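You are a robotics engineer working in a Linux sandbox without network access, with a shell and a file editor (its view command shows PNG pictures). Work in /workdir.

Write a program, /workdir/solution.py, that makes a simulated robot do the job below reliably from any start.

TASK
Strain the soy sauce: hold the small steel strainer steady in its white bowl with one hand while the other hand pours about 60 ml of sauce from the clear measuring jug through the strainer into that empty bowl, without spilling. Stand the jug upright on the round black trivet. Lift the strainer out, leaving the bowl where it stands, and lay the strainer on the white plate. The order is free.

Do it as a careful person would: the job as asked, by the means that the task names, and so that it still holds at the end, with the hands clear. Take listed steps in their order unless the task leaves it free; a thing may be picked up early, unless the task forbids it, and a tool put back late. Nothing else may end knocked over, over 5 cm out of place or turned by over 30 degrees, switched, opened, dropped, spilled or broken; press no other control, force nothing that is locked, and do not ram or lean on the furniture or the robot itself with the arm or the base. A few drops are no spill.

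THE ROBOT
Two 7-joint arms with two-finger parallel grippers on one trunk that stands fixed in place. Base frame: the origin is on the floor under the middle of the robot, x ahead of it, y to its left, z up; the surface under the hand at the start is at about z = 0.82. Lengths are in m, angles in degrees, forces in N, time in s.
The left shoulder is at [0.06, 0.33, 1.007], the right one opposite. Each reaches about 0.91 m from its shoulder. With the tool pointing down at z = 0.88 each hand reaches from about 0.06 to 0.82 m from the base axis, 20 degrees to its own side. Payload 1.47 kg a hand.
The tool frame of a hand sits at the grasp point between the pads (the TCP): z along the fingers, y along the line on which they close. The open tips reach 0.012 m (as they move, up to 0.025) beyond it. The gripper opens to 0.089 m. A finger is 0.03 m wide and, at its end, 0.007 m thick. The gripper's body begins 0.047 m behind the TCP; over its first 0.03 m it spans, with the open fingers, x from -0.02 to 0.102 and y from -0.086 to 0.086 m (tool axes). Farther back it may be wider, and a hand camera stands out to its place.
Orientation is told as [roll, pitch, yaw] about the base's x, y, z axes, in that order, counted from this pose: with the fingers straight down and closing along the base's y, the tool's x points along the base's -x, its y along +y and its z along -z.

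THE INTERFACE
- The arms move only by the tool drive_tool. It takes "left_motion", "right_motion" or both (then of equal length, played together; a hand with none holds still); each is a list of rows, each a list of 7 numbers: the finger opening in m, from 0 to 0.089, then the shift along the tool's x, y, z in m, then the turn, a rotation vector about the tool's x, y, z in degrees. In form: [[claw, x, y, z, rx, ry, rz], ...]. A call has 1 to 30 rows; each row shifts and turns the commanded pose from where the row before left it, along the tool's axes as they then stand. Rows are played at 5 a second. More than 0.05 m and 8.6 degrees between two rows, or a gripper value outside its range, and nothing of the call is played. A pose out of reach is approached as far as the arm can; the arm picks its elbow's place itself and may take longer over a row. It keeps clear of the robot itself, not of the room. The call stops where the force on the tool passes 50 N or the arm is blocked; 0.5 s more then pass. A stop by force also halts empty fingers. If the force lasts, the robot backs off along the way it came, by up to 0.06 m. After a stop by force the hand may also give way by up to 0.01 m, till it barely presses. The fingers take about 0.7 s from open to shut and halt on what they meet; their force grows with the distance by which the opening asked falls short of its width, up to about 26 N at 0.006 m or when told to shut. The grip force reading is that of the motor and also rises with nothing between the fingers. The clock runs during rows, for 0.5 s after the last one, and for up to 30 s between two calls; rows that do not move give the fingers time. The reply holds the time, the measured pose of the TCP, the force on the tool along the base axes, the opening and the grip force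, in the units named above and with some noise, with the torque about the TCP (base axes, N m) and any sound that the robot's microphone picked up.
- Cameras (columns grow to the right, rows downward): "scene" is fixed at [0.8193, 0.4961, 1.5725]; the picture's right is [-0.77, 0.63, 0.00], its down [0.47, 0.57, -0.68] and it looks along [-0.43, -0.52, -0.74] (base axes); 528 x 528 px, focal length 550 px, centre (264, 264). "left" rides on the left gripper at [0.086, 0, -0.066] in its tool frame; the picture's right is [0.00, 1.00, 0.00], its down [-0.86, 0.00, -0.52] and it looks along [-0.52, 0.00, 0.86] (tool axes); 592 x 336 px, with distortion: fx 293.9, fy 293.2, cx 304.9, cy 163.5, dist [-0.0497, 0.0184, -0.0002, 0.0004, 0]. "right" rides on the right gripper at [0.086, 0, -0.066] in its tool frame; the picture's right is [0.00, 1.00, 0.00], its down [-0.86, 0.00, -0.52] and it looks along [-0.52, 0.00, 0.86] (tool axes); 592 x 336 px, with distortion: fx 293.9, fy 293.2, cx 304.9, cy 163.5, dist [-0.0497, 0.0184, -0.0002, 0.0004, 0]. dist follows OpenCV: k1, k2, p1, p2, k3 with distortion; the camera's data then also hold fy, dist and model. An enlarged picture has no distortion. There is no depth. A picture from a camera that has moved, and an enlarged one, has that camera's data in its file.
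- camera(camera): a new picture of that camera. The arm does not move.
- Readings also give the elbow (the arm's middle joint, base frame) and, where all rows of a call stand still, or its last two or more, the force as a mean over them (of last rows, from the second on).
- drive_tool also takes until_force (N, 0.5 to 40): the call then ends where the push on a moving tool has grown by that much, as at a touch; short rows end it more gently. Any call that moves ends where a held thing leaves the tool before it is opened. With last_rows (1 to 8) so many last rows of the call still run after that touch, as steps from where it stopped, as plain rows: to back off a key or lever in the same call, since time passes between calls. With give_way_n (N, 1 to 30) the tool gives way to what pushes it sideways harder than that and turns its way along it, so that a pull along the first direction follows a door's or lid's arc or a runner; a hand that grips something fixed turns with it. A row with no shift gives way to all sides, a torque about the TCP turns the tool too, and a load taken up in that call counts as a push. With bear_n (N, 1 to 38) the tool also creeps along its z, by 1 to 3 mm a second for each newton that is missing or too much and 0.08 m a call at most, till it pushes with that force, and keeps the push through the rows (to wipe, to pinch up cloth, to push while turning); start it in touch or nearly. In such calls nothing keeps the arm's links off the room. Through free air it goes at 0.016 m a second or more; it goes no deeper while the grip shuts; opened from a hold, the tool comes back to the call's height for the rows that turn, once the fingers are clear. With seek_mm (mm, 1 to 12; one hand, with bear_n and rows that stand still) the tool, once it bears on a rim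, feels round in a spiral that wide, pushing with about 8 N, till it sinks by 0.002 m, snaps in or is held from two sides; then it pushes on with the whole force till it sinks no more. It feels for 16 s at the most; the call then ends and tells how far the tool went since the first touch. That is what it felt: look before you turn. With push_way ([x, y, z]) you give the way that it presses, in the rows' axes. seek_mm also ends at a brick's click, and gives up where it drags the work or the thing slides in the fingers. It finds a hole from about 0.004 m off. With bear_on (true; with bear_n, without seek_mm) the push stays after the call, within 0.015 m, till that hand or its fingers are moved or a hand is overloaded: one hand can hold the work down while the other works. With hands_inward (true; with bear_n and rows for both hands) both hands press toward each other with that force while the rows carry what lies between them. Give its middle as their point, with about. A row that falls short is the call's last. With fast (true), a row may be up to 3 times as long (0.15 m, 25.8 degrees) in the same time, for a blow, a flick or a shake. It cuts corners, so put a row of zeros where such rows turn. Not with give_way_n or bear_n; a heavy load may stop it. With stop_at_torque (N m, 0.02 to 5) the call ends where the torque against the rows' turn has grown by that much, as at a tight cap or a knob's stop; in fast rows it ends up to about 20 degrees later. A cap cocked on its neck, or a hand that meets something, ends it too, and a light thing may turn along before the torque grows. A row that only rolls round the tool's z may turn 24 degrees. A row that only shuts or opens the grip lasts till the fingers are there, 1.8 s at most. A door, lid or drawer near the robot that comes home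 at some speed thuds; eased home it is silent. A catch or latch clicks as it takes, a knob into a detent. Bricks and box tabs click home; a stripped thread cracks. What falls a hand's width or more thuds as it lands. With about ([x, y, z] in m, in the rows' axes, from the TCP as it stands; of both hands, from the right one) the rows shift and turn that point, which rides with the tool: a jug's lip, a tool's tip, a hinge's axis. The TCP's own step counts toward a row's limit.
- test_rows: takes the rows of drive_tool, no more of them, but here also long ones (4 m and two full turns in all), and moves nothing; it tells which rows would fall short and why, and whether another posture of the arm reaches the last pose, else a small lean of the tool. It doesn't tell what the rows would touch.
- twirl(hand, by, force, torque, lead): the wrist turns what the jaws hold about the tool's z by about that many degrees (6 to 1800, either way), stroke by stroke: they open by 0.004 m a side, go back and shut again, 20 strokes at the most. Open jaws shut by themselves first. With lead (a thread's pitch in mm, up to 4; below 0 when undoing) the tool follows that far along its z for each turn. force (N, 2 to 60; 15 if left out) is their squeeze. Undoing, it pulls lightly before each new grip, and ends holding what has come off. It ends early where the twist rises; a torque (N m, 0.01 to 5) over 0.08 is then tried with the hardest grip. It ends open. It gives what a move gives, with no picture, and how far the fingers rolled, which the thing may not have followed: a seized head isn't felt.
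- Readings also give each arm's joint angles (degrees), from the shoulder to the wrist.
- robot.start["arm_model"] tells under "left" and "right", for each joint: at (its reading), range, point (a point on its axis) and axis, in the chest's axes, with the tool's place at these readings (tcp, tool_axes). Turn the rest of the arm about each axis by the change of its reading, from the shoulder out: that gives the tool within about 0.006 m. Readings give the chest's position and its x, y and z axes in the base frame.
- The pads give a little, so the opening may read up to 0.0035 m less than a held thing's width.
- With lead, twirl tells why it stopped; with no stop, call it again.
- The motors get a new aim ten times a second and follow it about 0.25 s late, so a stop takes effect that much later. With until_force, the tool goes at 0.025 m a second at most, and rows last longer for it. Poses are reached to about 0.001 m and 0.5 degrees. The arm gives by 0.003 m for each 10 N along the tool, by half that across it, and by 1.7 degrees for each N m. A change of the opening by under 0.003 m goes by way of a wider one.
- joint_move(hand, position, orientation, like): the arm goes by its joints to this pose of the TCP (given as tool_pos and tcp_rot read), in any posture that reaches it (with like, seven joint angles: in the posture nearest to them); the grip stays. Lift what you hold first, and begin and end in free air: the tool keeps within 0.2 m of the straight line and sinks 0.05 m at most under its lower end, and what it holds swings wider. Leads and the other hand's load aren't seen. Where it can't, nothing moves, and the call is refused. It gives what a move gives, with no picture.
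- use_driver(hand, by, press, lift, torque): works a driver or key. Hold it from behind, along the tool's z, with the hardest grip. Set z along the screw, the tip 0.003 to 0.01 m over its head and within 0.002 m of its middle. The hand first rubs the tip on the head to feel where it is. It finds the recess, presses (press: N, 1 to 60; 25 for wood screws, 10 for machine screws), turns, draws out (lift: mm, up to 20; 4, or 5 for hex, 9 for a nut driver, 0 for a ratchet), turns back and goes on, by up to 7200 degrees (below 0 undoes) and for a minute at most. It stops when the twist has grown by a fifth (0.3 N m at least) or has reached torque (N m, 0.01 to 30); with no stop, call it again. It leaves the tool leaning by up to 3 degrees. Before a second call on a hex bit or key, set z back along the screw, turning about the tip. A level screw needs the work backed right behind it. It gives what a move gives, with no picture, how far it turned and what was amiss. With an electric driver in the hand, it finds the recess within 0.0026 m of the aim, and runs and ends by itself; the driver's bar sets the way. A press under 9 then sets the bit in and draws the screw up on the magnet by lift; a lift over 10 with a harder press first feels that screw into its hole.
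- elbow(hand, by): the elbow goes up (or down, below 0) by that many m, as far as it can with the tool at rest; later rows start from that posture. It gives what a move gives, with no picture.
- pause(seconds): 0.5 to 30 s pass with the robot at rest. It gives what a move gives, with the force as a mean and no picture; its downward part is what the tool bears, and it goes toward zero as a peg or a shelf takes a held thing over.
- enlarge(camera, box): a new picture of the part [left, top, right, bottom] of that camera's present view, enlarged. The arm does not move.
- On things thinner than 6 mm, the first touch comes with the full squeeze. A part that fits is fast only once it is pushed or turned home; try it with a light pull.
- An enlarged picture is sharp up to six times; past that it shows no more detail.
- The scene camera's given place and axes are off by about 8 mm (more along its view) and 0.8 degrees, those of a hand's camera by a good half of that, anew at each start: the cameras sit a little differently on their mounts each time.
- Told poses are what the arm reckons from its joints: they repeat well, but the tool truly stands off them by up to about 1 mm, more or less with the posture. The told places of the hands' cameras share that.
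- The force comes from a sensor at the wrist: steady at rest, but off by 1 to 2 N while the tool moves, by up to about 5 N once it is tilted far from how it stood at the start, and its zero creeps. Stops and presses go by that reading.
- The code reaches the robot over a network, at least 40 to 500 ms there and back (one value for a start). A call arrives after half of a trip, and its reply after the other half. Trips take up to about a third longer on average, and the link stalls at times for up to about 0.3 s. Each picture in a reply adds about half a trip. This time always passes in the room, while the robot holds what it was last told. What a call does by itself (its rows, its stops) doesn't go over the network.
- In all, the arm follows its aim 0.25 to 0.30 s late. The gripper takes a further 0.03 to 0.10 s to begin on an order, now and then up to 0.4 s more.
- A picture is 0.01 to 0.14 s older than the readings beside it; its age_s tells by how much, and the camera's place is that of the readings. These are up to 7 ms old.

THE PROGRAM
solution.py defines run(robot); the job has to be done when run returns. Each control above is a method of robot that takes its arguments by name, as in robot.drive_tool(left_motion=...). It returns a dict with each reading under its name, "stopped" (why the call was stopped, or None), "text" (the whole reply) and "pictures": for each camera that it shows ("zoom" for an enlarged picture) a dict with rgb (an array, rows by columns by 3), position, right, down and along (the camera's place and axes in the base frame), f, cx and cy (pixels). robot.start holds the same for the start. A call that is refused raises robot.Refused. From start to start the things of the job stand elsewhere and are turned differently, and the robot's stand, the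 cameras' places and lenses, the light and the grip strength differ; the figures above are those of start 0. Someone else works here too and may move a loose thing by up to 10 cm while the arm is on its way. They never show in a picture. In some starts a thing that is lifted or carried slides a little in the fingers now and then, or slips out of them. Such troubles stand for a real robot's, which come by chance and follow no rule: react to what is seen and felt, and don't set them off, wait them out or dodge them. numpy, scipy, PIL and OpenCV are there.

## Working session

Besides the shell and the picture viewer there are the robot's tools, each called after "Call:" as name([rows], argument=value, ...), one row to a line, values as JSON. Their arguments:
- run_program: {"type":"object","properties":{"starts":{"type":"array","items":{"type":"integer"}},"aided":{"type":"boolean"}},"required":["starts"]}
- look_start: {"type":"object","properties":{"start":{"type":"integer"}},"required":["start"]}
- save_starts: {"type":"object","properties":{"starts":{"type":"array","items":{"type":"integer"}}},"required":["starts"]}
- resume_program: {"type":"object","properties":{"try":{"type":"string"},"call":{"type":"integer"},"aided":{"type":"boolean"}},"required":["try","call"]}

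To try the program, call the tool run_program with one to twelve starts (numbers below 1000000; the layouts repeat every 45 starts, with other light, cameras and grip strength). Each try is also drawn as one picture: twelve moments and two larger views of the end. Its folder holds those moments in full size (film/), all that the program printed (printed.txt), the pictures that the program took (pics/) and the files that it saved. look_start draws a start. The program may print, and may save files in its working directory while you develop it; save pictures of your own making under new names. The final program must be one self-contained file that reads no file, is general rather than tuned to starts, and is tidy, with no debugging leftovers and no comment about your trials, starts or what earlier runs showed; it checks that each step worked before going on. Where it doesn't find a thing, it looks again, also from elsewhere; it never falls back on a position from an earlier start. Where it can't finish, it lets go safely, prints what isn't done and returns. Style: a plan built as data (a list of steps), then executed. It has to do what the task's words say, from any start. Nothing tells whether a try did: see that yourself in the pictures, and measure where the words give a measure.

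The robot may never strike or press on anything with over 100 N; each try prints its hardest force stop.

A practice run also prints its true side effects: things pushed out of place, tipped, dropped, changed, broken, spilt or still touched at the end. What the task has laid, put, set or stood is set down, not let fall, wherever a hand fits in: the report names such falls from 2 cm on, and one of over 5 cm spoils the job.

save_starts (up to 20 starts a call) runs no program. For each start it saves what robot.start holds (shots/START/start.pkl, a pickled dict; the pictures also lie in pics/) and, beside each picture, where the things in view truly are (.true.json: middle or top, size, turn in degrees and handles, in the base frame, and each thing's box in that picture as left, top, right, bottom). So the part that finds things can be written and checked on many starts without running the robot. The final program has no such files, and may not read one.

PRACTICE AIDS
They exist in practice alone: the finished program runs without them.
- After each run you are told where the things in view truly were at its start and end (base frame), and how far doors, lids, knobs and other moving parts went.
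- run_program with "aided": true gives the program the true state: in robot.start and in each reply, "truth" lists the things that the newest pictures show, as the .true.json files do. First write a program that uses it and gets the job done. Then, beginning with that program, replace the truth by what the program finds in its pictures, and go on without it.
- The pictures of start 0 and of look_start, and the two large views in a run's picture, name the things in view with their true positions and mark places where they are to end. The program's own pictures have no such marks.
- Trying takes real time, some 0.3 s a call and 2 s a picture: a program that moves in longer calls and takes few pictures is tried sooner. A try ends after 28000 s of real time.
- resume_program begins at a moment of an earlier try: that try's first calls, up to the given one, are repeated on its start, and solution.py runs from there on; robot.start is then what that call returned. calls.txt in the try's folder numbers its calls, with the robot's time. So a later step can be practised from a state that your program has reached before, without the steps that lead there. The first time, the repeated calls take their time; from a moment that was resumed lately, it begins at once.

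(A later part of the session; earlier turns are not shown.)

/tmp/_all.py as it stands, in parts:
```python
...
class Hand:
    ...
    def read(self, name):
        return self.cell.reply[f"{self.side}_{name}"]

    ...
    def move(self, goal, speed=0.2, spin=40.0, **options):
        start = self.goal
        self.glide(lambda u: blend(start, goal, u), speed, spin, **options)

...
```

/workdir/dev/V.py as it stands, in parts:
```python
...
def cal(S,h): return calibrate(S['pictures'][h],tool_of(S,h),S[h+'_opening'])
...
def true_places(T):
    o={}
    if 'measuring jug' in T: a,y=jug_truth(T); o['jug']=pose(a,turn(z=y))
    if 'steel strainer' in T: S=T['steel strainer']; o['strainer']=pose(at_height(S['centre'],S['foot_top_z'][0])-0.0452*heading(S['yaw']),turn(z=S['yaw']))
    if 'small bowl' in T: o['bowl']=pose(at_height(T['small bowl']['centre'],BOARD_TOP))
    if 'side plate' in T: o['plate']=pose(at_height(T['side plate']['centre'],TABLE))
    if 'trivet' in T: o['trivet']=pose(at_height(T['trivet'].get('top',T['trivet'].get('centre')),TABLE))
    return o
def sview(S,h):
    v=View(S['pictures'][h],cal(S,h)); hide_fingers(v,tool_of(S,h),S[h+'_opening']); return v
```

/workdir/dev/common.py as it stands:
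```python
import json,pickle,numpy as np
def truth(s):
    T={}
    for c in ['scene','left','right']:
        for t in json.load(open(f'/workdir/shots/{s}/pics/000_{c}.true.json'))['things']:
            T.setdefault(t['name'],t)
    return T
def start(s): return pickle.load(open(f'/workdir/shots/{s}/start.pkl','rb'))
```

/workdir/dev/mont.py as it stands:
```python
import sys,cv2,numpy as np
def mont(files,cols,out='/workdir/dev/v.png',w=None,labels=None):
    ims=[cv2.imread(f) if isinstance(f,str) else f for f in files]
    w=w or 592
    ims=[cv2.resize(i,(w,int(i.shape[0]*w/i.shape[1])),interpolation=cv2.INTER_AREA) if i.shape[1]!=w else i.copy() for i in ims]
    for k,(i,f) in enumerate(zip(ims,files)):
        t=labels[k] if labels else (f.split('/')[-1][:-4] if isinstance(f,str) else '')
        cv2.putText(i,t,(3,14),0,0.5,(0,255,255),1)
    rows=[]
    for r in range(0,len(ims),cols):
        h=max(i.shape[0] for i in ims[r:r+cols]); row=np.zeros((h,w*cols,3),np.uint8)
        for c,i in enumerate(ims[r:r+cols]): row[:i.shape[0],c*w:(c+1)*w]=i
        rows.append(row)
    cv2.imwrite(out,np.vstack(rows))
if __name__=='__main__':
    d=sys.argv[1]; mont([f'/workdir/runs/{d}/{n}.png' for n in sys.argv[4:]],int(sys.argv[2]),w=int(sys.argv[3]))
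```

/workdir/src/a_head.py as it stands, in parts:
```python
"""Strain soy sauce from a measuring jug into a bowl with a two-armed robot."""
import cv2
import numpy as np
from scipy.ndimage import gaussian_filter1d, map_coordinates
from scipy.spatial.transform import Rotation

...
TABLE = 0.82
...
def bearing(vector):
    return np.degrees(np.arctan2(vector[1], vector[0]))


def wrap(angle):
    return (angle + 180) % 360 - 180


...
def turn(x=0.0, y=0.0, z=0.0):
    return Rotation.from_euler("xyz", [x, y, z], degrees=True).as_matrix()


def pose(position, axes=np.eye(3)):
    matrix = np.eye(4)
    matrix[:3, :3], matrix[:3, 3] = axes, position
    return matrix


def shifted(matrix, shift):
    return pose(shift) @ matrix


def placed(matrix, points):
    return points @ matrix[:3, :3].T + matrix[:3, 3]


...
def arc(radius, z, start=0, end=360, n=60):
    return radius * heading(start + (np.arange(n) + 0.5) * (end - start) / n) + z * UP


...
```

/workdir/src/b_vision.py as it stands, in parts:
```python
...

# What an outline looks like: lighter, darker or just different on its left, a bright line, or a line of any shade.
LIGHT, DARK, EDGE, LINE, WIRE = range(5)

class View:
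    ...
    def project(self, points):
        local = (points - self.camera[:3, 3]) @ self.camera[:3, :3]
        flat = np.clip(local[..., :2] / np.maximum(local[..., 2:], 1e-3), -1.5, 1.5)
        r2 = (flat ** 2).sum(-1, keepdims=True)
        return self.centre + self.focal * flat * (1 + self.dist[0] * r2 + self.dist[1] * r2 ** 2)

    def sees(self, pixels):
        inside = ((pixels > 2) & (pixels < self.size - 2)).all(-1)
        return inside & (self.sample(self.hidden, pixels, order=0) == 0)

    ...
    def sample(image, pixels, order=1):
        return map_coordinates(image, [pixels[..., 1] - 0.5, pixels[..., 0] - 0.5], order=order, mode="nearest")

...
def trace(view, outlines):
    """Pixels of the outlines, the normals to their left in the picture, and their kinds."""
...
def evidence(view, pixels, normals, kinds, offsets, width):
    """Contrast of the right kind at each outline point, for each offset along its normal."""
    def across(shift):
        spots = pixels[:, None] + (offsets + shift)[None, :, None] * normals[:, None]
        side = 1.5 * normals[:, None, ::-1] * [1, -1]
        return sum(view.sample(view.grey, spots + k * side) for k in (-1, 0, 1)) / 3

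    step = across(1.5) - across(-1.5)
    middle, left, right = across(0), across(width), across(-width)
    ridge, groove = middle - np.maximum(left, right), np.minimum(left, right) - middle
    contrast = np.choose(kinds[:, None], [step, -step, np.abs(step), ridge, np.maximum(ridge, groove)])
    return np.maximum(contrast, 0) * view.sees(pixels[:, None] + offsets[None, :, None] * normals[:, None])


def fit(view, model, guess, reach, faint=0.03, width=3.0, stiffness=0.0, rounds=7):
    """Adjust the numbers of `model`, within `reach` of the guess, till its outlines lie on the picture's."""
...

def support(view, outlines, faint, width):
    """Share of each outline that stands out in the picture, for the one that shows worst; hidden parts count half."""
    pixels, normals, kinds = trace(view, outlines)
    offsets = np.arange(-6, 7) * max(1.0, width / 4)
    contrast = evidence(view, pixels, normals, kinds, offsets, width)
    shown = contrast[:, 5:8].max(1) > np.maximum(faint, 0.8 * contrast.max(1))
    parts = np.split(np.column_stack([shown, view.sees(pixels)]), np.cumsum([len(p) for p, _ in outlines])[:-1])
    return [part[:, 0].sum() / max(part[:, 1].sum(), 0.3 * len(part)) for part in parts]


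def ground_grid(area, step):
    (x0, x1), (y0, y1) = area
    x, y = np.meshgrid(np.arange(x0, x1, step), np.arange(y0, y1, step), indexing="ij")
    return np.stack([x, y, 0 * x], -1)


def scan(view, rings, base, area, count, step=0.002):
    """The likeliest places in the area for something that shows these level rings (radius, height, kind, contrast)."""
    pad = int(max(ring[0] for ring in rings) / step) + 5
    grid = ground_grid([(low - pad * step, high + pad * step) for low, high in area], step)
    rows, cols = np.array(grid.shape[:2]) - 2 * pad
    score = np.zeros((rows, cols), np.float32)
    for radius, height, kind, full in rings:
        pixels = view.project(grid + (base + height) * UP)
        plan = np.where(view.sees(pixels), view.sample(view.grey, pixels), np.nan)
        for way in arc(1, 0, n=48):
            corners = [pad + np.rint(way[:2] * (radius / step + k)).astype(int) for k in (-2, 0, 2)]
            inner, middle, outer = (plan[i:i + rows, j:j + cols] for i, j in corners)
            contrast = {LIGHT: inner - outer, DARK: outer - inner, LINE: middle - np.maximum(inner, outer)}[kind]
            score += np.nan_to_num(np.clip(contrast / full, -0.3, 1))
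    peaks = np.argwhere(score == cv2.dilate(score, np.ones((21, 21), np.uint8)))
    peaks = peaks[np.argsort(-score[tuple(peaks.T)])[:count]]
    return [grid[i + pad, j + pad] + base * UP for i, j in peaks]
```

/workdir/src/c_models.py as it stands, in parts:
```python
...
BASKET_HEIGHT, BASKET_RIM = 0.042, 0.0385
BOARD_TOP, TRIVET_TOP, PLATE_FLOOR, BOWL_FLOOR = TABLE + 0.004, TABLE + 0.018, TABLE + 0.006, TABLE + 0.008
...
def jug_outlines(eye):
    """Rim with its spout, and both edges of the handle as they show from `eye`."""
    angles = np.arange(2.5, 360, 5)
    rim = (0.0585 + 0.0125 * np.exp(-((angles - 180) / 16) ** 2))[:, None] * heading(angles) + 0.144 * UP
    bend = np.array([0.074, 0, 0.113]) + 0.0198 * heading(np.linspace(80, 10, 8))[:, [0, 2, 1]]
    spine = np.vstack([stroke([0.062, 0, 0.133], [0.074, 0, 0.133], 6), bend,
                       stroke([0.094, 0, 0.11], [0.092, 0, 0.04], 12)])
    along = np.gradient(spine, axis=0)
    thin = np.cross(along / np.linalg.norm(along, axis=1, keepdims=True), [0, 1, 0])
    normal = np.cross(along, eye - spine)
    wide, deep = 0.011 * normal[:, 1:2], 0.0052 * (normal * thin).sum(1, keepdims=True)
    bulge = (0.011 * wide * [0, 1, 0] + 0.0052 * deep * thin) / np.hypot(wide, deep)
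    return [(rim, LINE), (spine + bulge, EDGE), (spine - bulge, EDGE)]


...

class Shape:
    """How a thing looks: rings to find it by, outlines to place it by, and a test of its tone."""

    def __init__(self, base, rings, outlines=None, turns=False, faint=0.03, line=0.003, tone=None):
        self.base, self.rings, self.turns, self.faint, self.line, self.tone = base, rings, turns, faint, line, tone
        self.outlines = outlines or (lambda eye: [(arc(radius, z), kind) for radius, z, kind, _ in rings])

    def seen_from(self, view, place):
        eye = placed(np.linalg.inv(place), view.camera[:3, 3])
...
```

View /workdir/dev/v.png

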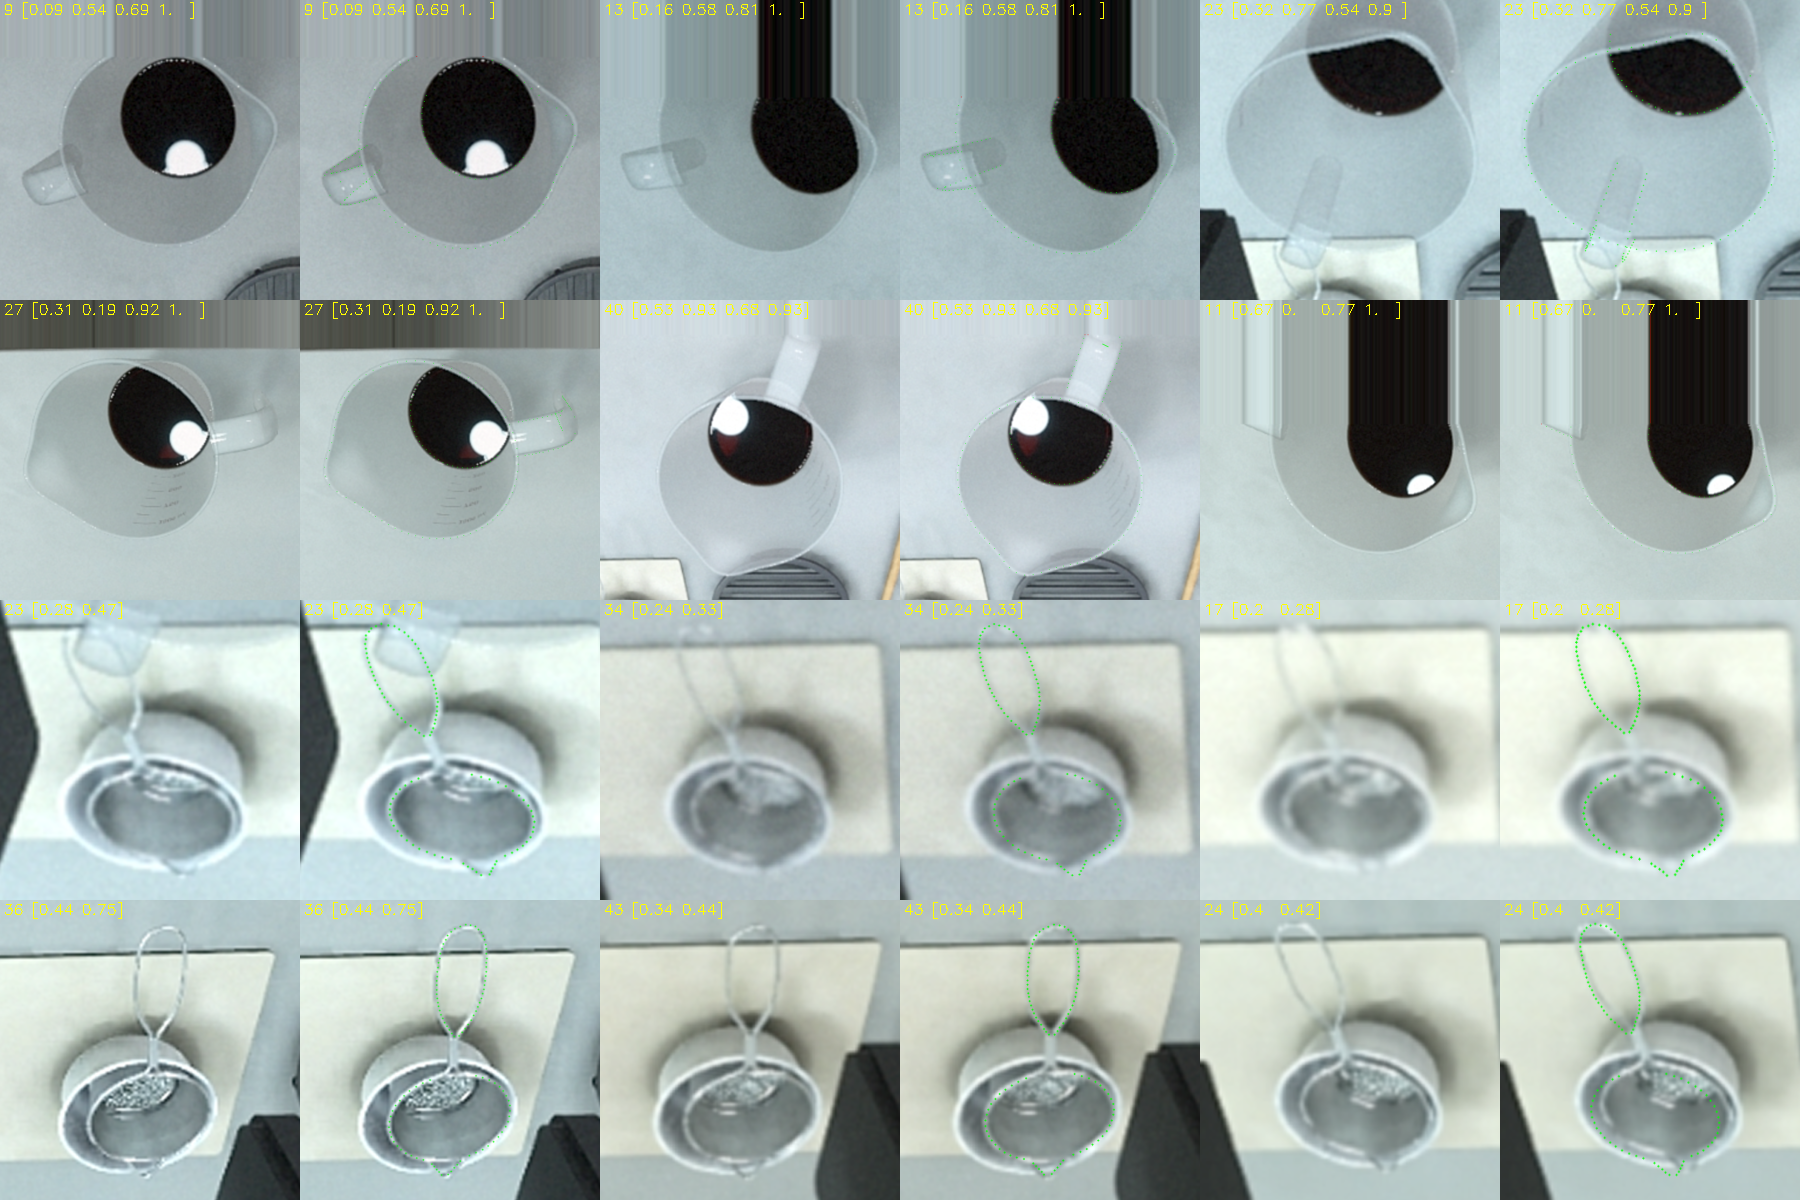

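```bash
cd /workdir/src; python - <<'EOF'
b=open('b_vision.py').read()
b=b.replace('''# What an outline looks like: lighter, darker or just different on its left, a bright line, or a line of any shade.
LIGHT, DARK, EDGE, LINE, WIRE = range(5)''','''# What an outline looks like: lighter, darker or just different on its left; a bright line, a line of any shade,
# or the rim of clear plastic, which shows as a bright line or as a step.
LIGHT, DARK, EDGE, LINE, WIRE, RIM = range(6)''')
b=b.replace('''    contrast = np.choose(kinds[:, None], [step, -step, np.abs(step), ridge, np.maximum(ridge, groove)])
''','''    contrast = np.choose(kinds[:, None], [step, -step, np.abs(step), ridge, np.maximum(ridge, groove),
                                          np.maximum(1.5 * ridge, 0.6 * np.abs(step))])
''')
old=b[b.index('def support('):b.index('def ground_grid')]
new='''def support(view, outlines, faint, width):
    """For each outline in view, the share of it that stands out in the picture."""
    pixels, normals, kinds = trace(view, outlines)
    contrast = evidence(view, pixels, normals, kinds, np.arange(-6, 7) * max(1.0, width / 4), width)
    shown = contrast[:, 5:8].max(1) > np.maximum(faint, 0.8 * contrast.max(1))
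    parts = np.split(np.column_stack([shown, view.sees(pixels)]), np.cumsum([len(p) for p, _ in outlines])[:-1])
    return [part[part[:, 1], 0].mean() for part in parts if part[:, 1].mean() > 0.2]


def tones(view, place, radius, height):
    """Darker, middle and lighter shade of a level disc, against what surrounds it."""
    def shades(reaches):
        pixels = view.project(placed(place, np.vstack([arc(radius * reach, height) for reach in reaches])))
        return view.sample(view.rgb.mean(2), pixels[view.sees(pixels)])

    inside, outside = shades(np.linspace(0.2, 0.85, 8)), shades([1.15, 1.25])
    if min(len(inside), len(outside)) < 10:
        return np.full(3, np.nan)
    return np.percentile(inside, [15, 50, 85]) / (np.median(outside) + 1)


'''
b=b.replace(old,new)
b=b.replace("LINE: middle - np.maximum(inner, outer)}[kind]","LINE: middle - np.maximum(inner, outer)}[kind]")
open('b_vision.py','w').write(b)
c=open('c_models.py').read()
c=c.replace("return [(rim, LINE), (spine + bulge, EDGE), (spine - bulge, EDGE)]","return [(rim, RIM), (np.vstack([spine + bulge, (spine - bulge)[::-1]]), EDGE)]")
c=c[:c.index('class Shape')]+'''@dataclass
class Shape:
    """How a thing looks: rings to find it by, outlines to place it by, and a test of its shades."""

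    base: float
    rings: list
    shades: Callable
    enough: float
    outlines: Callable = None
    turns: bool = False
    faint: float = 0.03
    line: float = 0.003

    def seen_from(self, view, place):
        eye = placed(np.linalg.inv(place), view.camera[:3, 3])
        outlines = self.outlines(eye) if self.outlines else [(arc(r, z), kind) for r, z, kind, _ in self.rings]
        return [(placed(place, points), kind) for points, kind in outlines]

    def width(self, view, place):
        return np.clip(self.line * view.focal[0] / np.linalg.norm(place[:3, 3] - view.camera[:3, 3]), 2.5, 12)

    def match(self, view, place, least_in_view=0.25):
        """How well the picture bears out the thing at this place, from 0 to 1."""
        outlines = self.seen_from(view, place)
        if view.sees(trace(view, outlines)[0]).mean() < least_in_view:
            return 0.0
        return np.exp(np.mean(np.log(np.maximum(support(view, outlines, self.faint, self.width(view, place)), 0.01))))

    def adjust(self, view, move, reach, stiffness=0.0):
        """The pose move(numbers), with numbers within reach of zero, that suits the picture best."""
        start = np.zeros(len(reach))
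        return move(fit(view, lambda x: self.seen_from(view, move(x)), start, reach, self.faint,
                        self.width(view, move(start)), stiffness))

    def refine(self, view, place, shift=0.008):
        """Best place near a given one for the thing standing upright."""
        return self.adjust(view, lambda x: shifted(place, [x[0], x[1], 0]) @ pose(0, turn(z=x[2] * self.turns)),
                           [shift, shift, 6.0])

    def facings(self, view, spot):
        """The thing at this spot, turned in the few ways that suit the picture best."""
        if not self.turns:
            return [pose(spot)]
        places, merit = [pose(spot, turn(z=yaw)) for yaw in range(0, 360, 3)], []
        for place in places:
            traced = trace(view, self.seen_from(view, place))
            found = np.log1p(evidence(view, *traced, np.arange(-7.0, 8.0), self.width(view, place)) / self.faint)
            merit.append((found[:, 5:10].max(1) - found.mean(1)).sum())
        peaks = np.flatnonzero(merit == maximum_filter1d(merit, 9, mode="wrap"))
        return [places[k] for k in sorted(peaks, key=lambda k: -merit[k])[:2]]

    def find(self, view, area, base, least_in_view):
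        """Place of the thing within the area, or None."""
        spots = [spot for spot in scan(view, self.rings, base, area, 4)
                 if self.shades(*tones(view, pose(spot), *self.rings[0][:2]))]
        places = [self.refine(view, place) for spot in spots[:2] for place in self.facings(view, spot)]
        best = max(places, key=lambda place: self.match(view, place, least_in_view), default=None)
        return best if places and self.match(view, best, least_in_view) >= self.enough else None


JUG = Shape(TABLE, [(0.048, 0.022, DARK, 0.3), (0.0585, 0.144, LINE, 0.04)], lambda dark, middle, light: dark < 0.17,
            0.55, standing_jug_outlines, turns=True, faint=0.015)
HELD_JUG = replace(JUG, outlines=jug_outlines, line=0.002)
STRAINER = Shape(BOWL_FLOOR, [(BASKET_RIM, BASKET_HEIGHT, LINE, 0.15)], lambda dark, middle, light: middle > 0.2,
                 0.5, strainer_outlines, turns=True, faint=0.03, line=0.002)
BOWL = Shape(BOARD_TOP, [(0.0493, 0.041, LINE, 0.1)], lambda dark, middle, light: middle < 0.8, 0.5, line=0.005)
PLATE = Shape(TABLE, [(0.0992, 0.0195, LIGHT, 0.2)], lambda dark, middle, light: light > 1.0, 0.65, faint=0.08)
TRIVET = Shape(TABLE, [(0.0895, 0.016, DARK, 0.3)], lambda dark, middle, light: dark > 0.1 and middle < 0.6, 0.6,
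               trivet_outlines, faint=0.1)
SHAPES = {"jug": JUG, "strainer": STRAINER, "bowl": BOWL, "plate": PLATE, "trivet": TRIVET}
'''
open('c_models.py','w').write(c)
a=open('a_head.py').read()
a=a.replace('''import cv2
import numpy as np
from scipy.ndimage import gaussian_filter1d, map_coordinates
''','''from contextlib import suppress
from dataclasses import dataclass, replace
from typing import Callable

import cv2
import numpy as np
from scipy.ndimage import gaussian_filter1d, map_coordinates, maximum_filter1d
''')
open('a_head.py','w').write(a)
EOF
cd ../dev; cat > t2.py <<'EOF'
from V import *
name=sys.argv[1]; sh=SHAPES[name]; t=time.time(); G=[]
for s in range(int(sys.argv[2]),int(sys.argv[3])):
    S=start(s); P=true_places(truth(s))[name]
    for h in('left','right'):
        if cal(S,h) is None: print('nocal',s,h); continue
        v=sview(S,h); vis=v.sees(trace(v,sh.seen_from(v,P))[0]).mean()
        p=sh.find(v,[(0.15,0.95),(-0.6,0.55)],sh.base,0.55)
        tn=tones(v,P,*sh.rings[0][:2])
        if p is None:
            if vis>0.65 and not(name=='jug' and tn[0]>0.17): print('missed',s,h,round(vis,2),tn,round(sh.match(v,sh.refine(v,P)),2))
            continue
        err=np.array([*(1000*(p-P)[:2,3]),wrap(bearing(p[:,0])-bearing(P[:,0]))*sh.turns])
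        if np.hypot(*err[:2])>18 or abs(err[2])>10: print('WRONG',s,h,round(vis,2),err.round(1),round(sh.match(v,p),2),tones(v,p,*sh.rings[0][:2]))
        else: G.append([*err,sh.match(v,p)])
G=np.array(G); print(name,len(G),'mean',G.mean(0),'sd',G.std(0),'low',np.sort(G[:,3])[:5],time.time()-t)
EOF
export OMP_NUM_THREADS=1; (for n in jug plate; do python t2.py $n 0 60; done > o1.txt 2>&1 &  for n in trivet bowl; do python t2.py $n 0 60; done > o2.txt 2>&1; wait); cat o1.txt o2.txt
```

```text
WRONG 13 left 0.82 [-0.3  2.1 17.5] 0.73 [0.0224 0.0358 0.0504]
WRONG 15 left 0.38 [  -0.5    1.2 -178.8] 0.64 [0.0383 0.6153 0.653 ]
WRONG 25 left 0.36 [ -1.1  -0.8 -28.6] 0.77 [0.0208 0.034  0.0497]
missed 31 left 0.95 [0.1068 0.7157 0.764 ] 0.85
missed 50 right 0.83 [0.0889 0.6715 0.7321] 0.82
WRONG 56 left 0.47 [-2.2  1.7 19.2] 0.57 [0.0306 0.0378 0.047 ]
jug 60 mean [-0.3161  0.5521 -0.0223  0.8029] sd [1.6594 1.5463 1.3615 0.0652] low [0.6085 0.6941 0.6985 0.7047 0.705 ] 54.741737842559814
plate 78 mean [-0.8251  1.3614  0.      0.9957] sd [1.8103 2.6141 0.     0.0286] low [0.75   0.9545 0.9792 0.9792 1.    ] 30.401204586029053
trivet 92 mean [-3.9461 -0.996   0.      0.923 ] sd [3.9943 3.8205 0.     0.0623] low [0.7222 0.7667 0.7833 0.7833 0.8158] 30.747649431228638
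bowl 102 mean [-3.819  -0.4509  0.      0.8296] sd [3.2782 3.0113 0.     0.0863] low [0.5    0.5957 0.6167 0.6333 0.6667] 25.353440761566162
```

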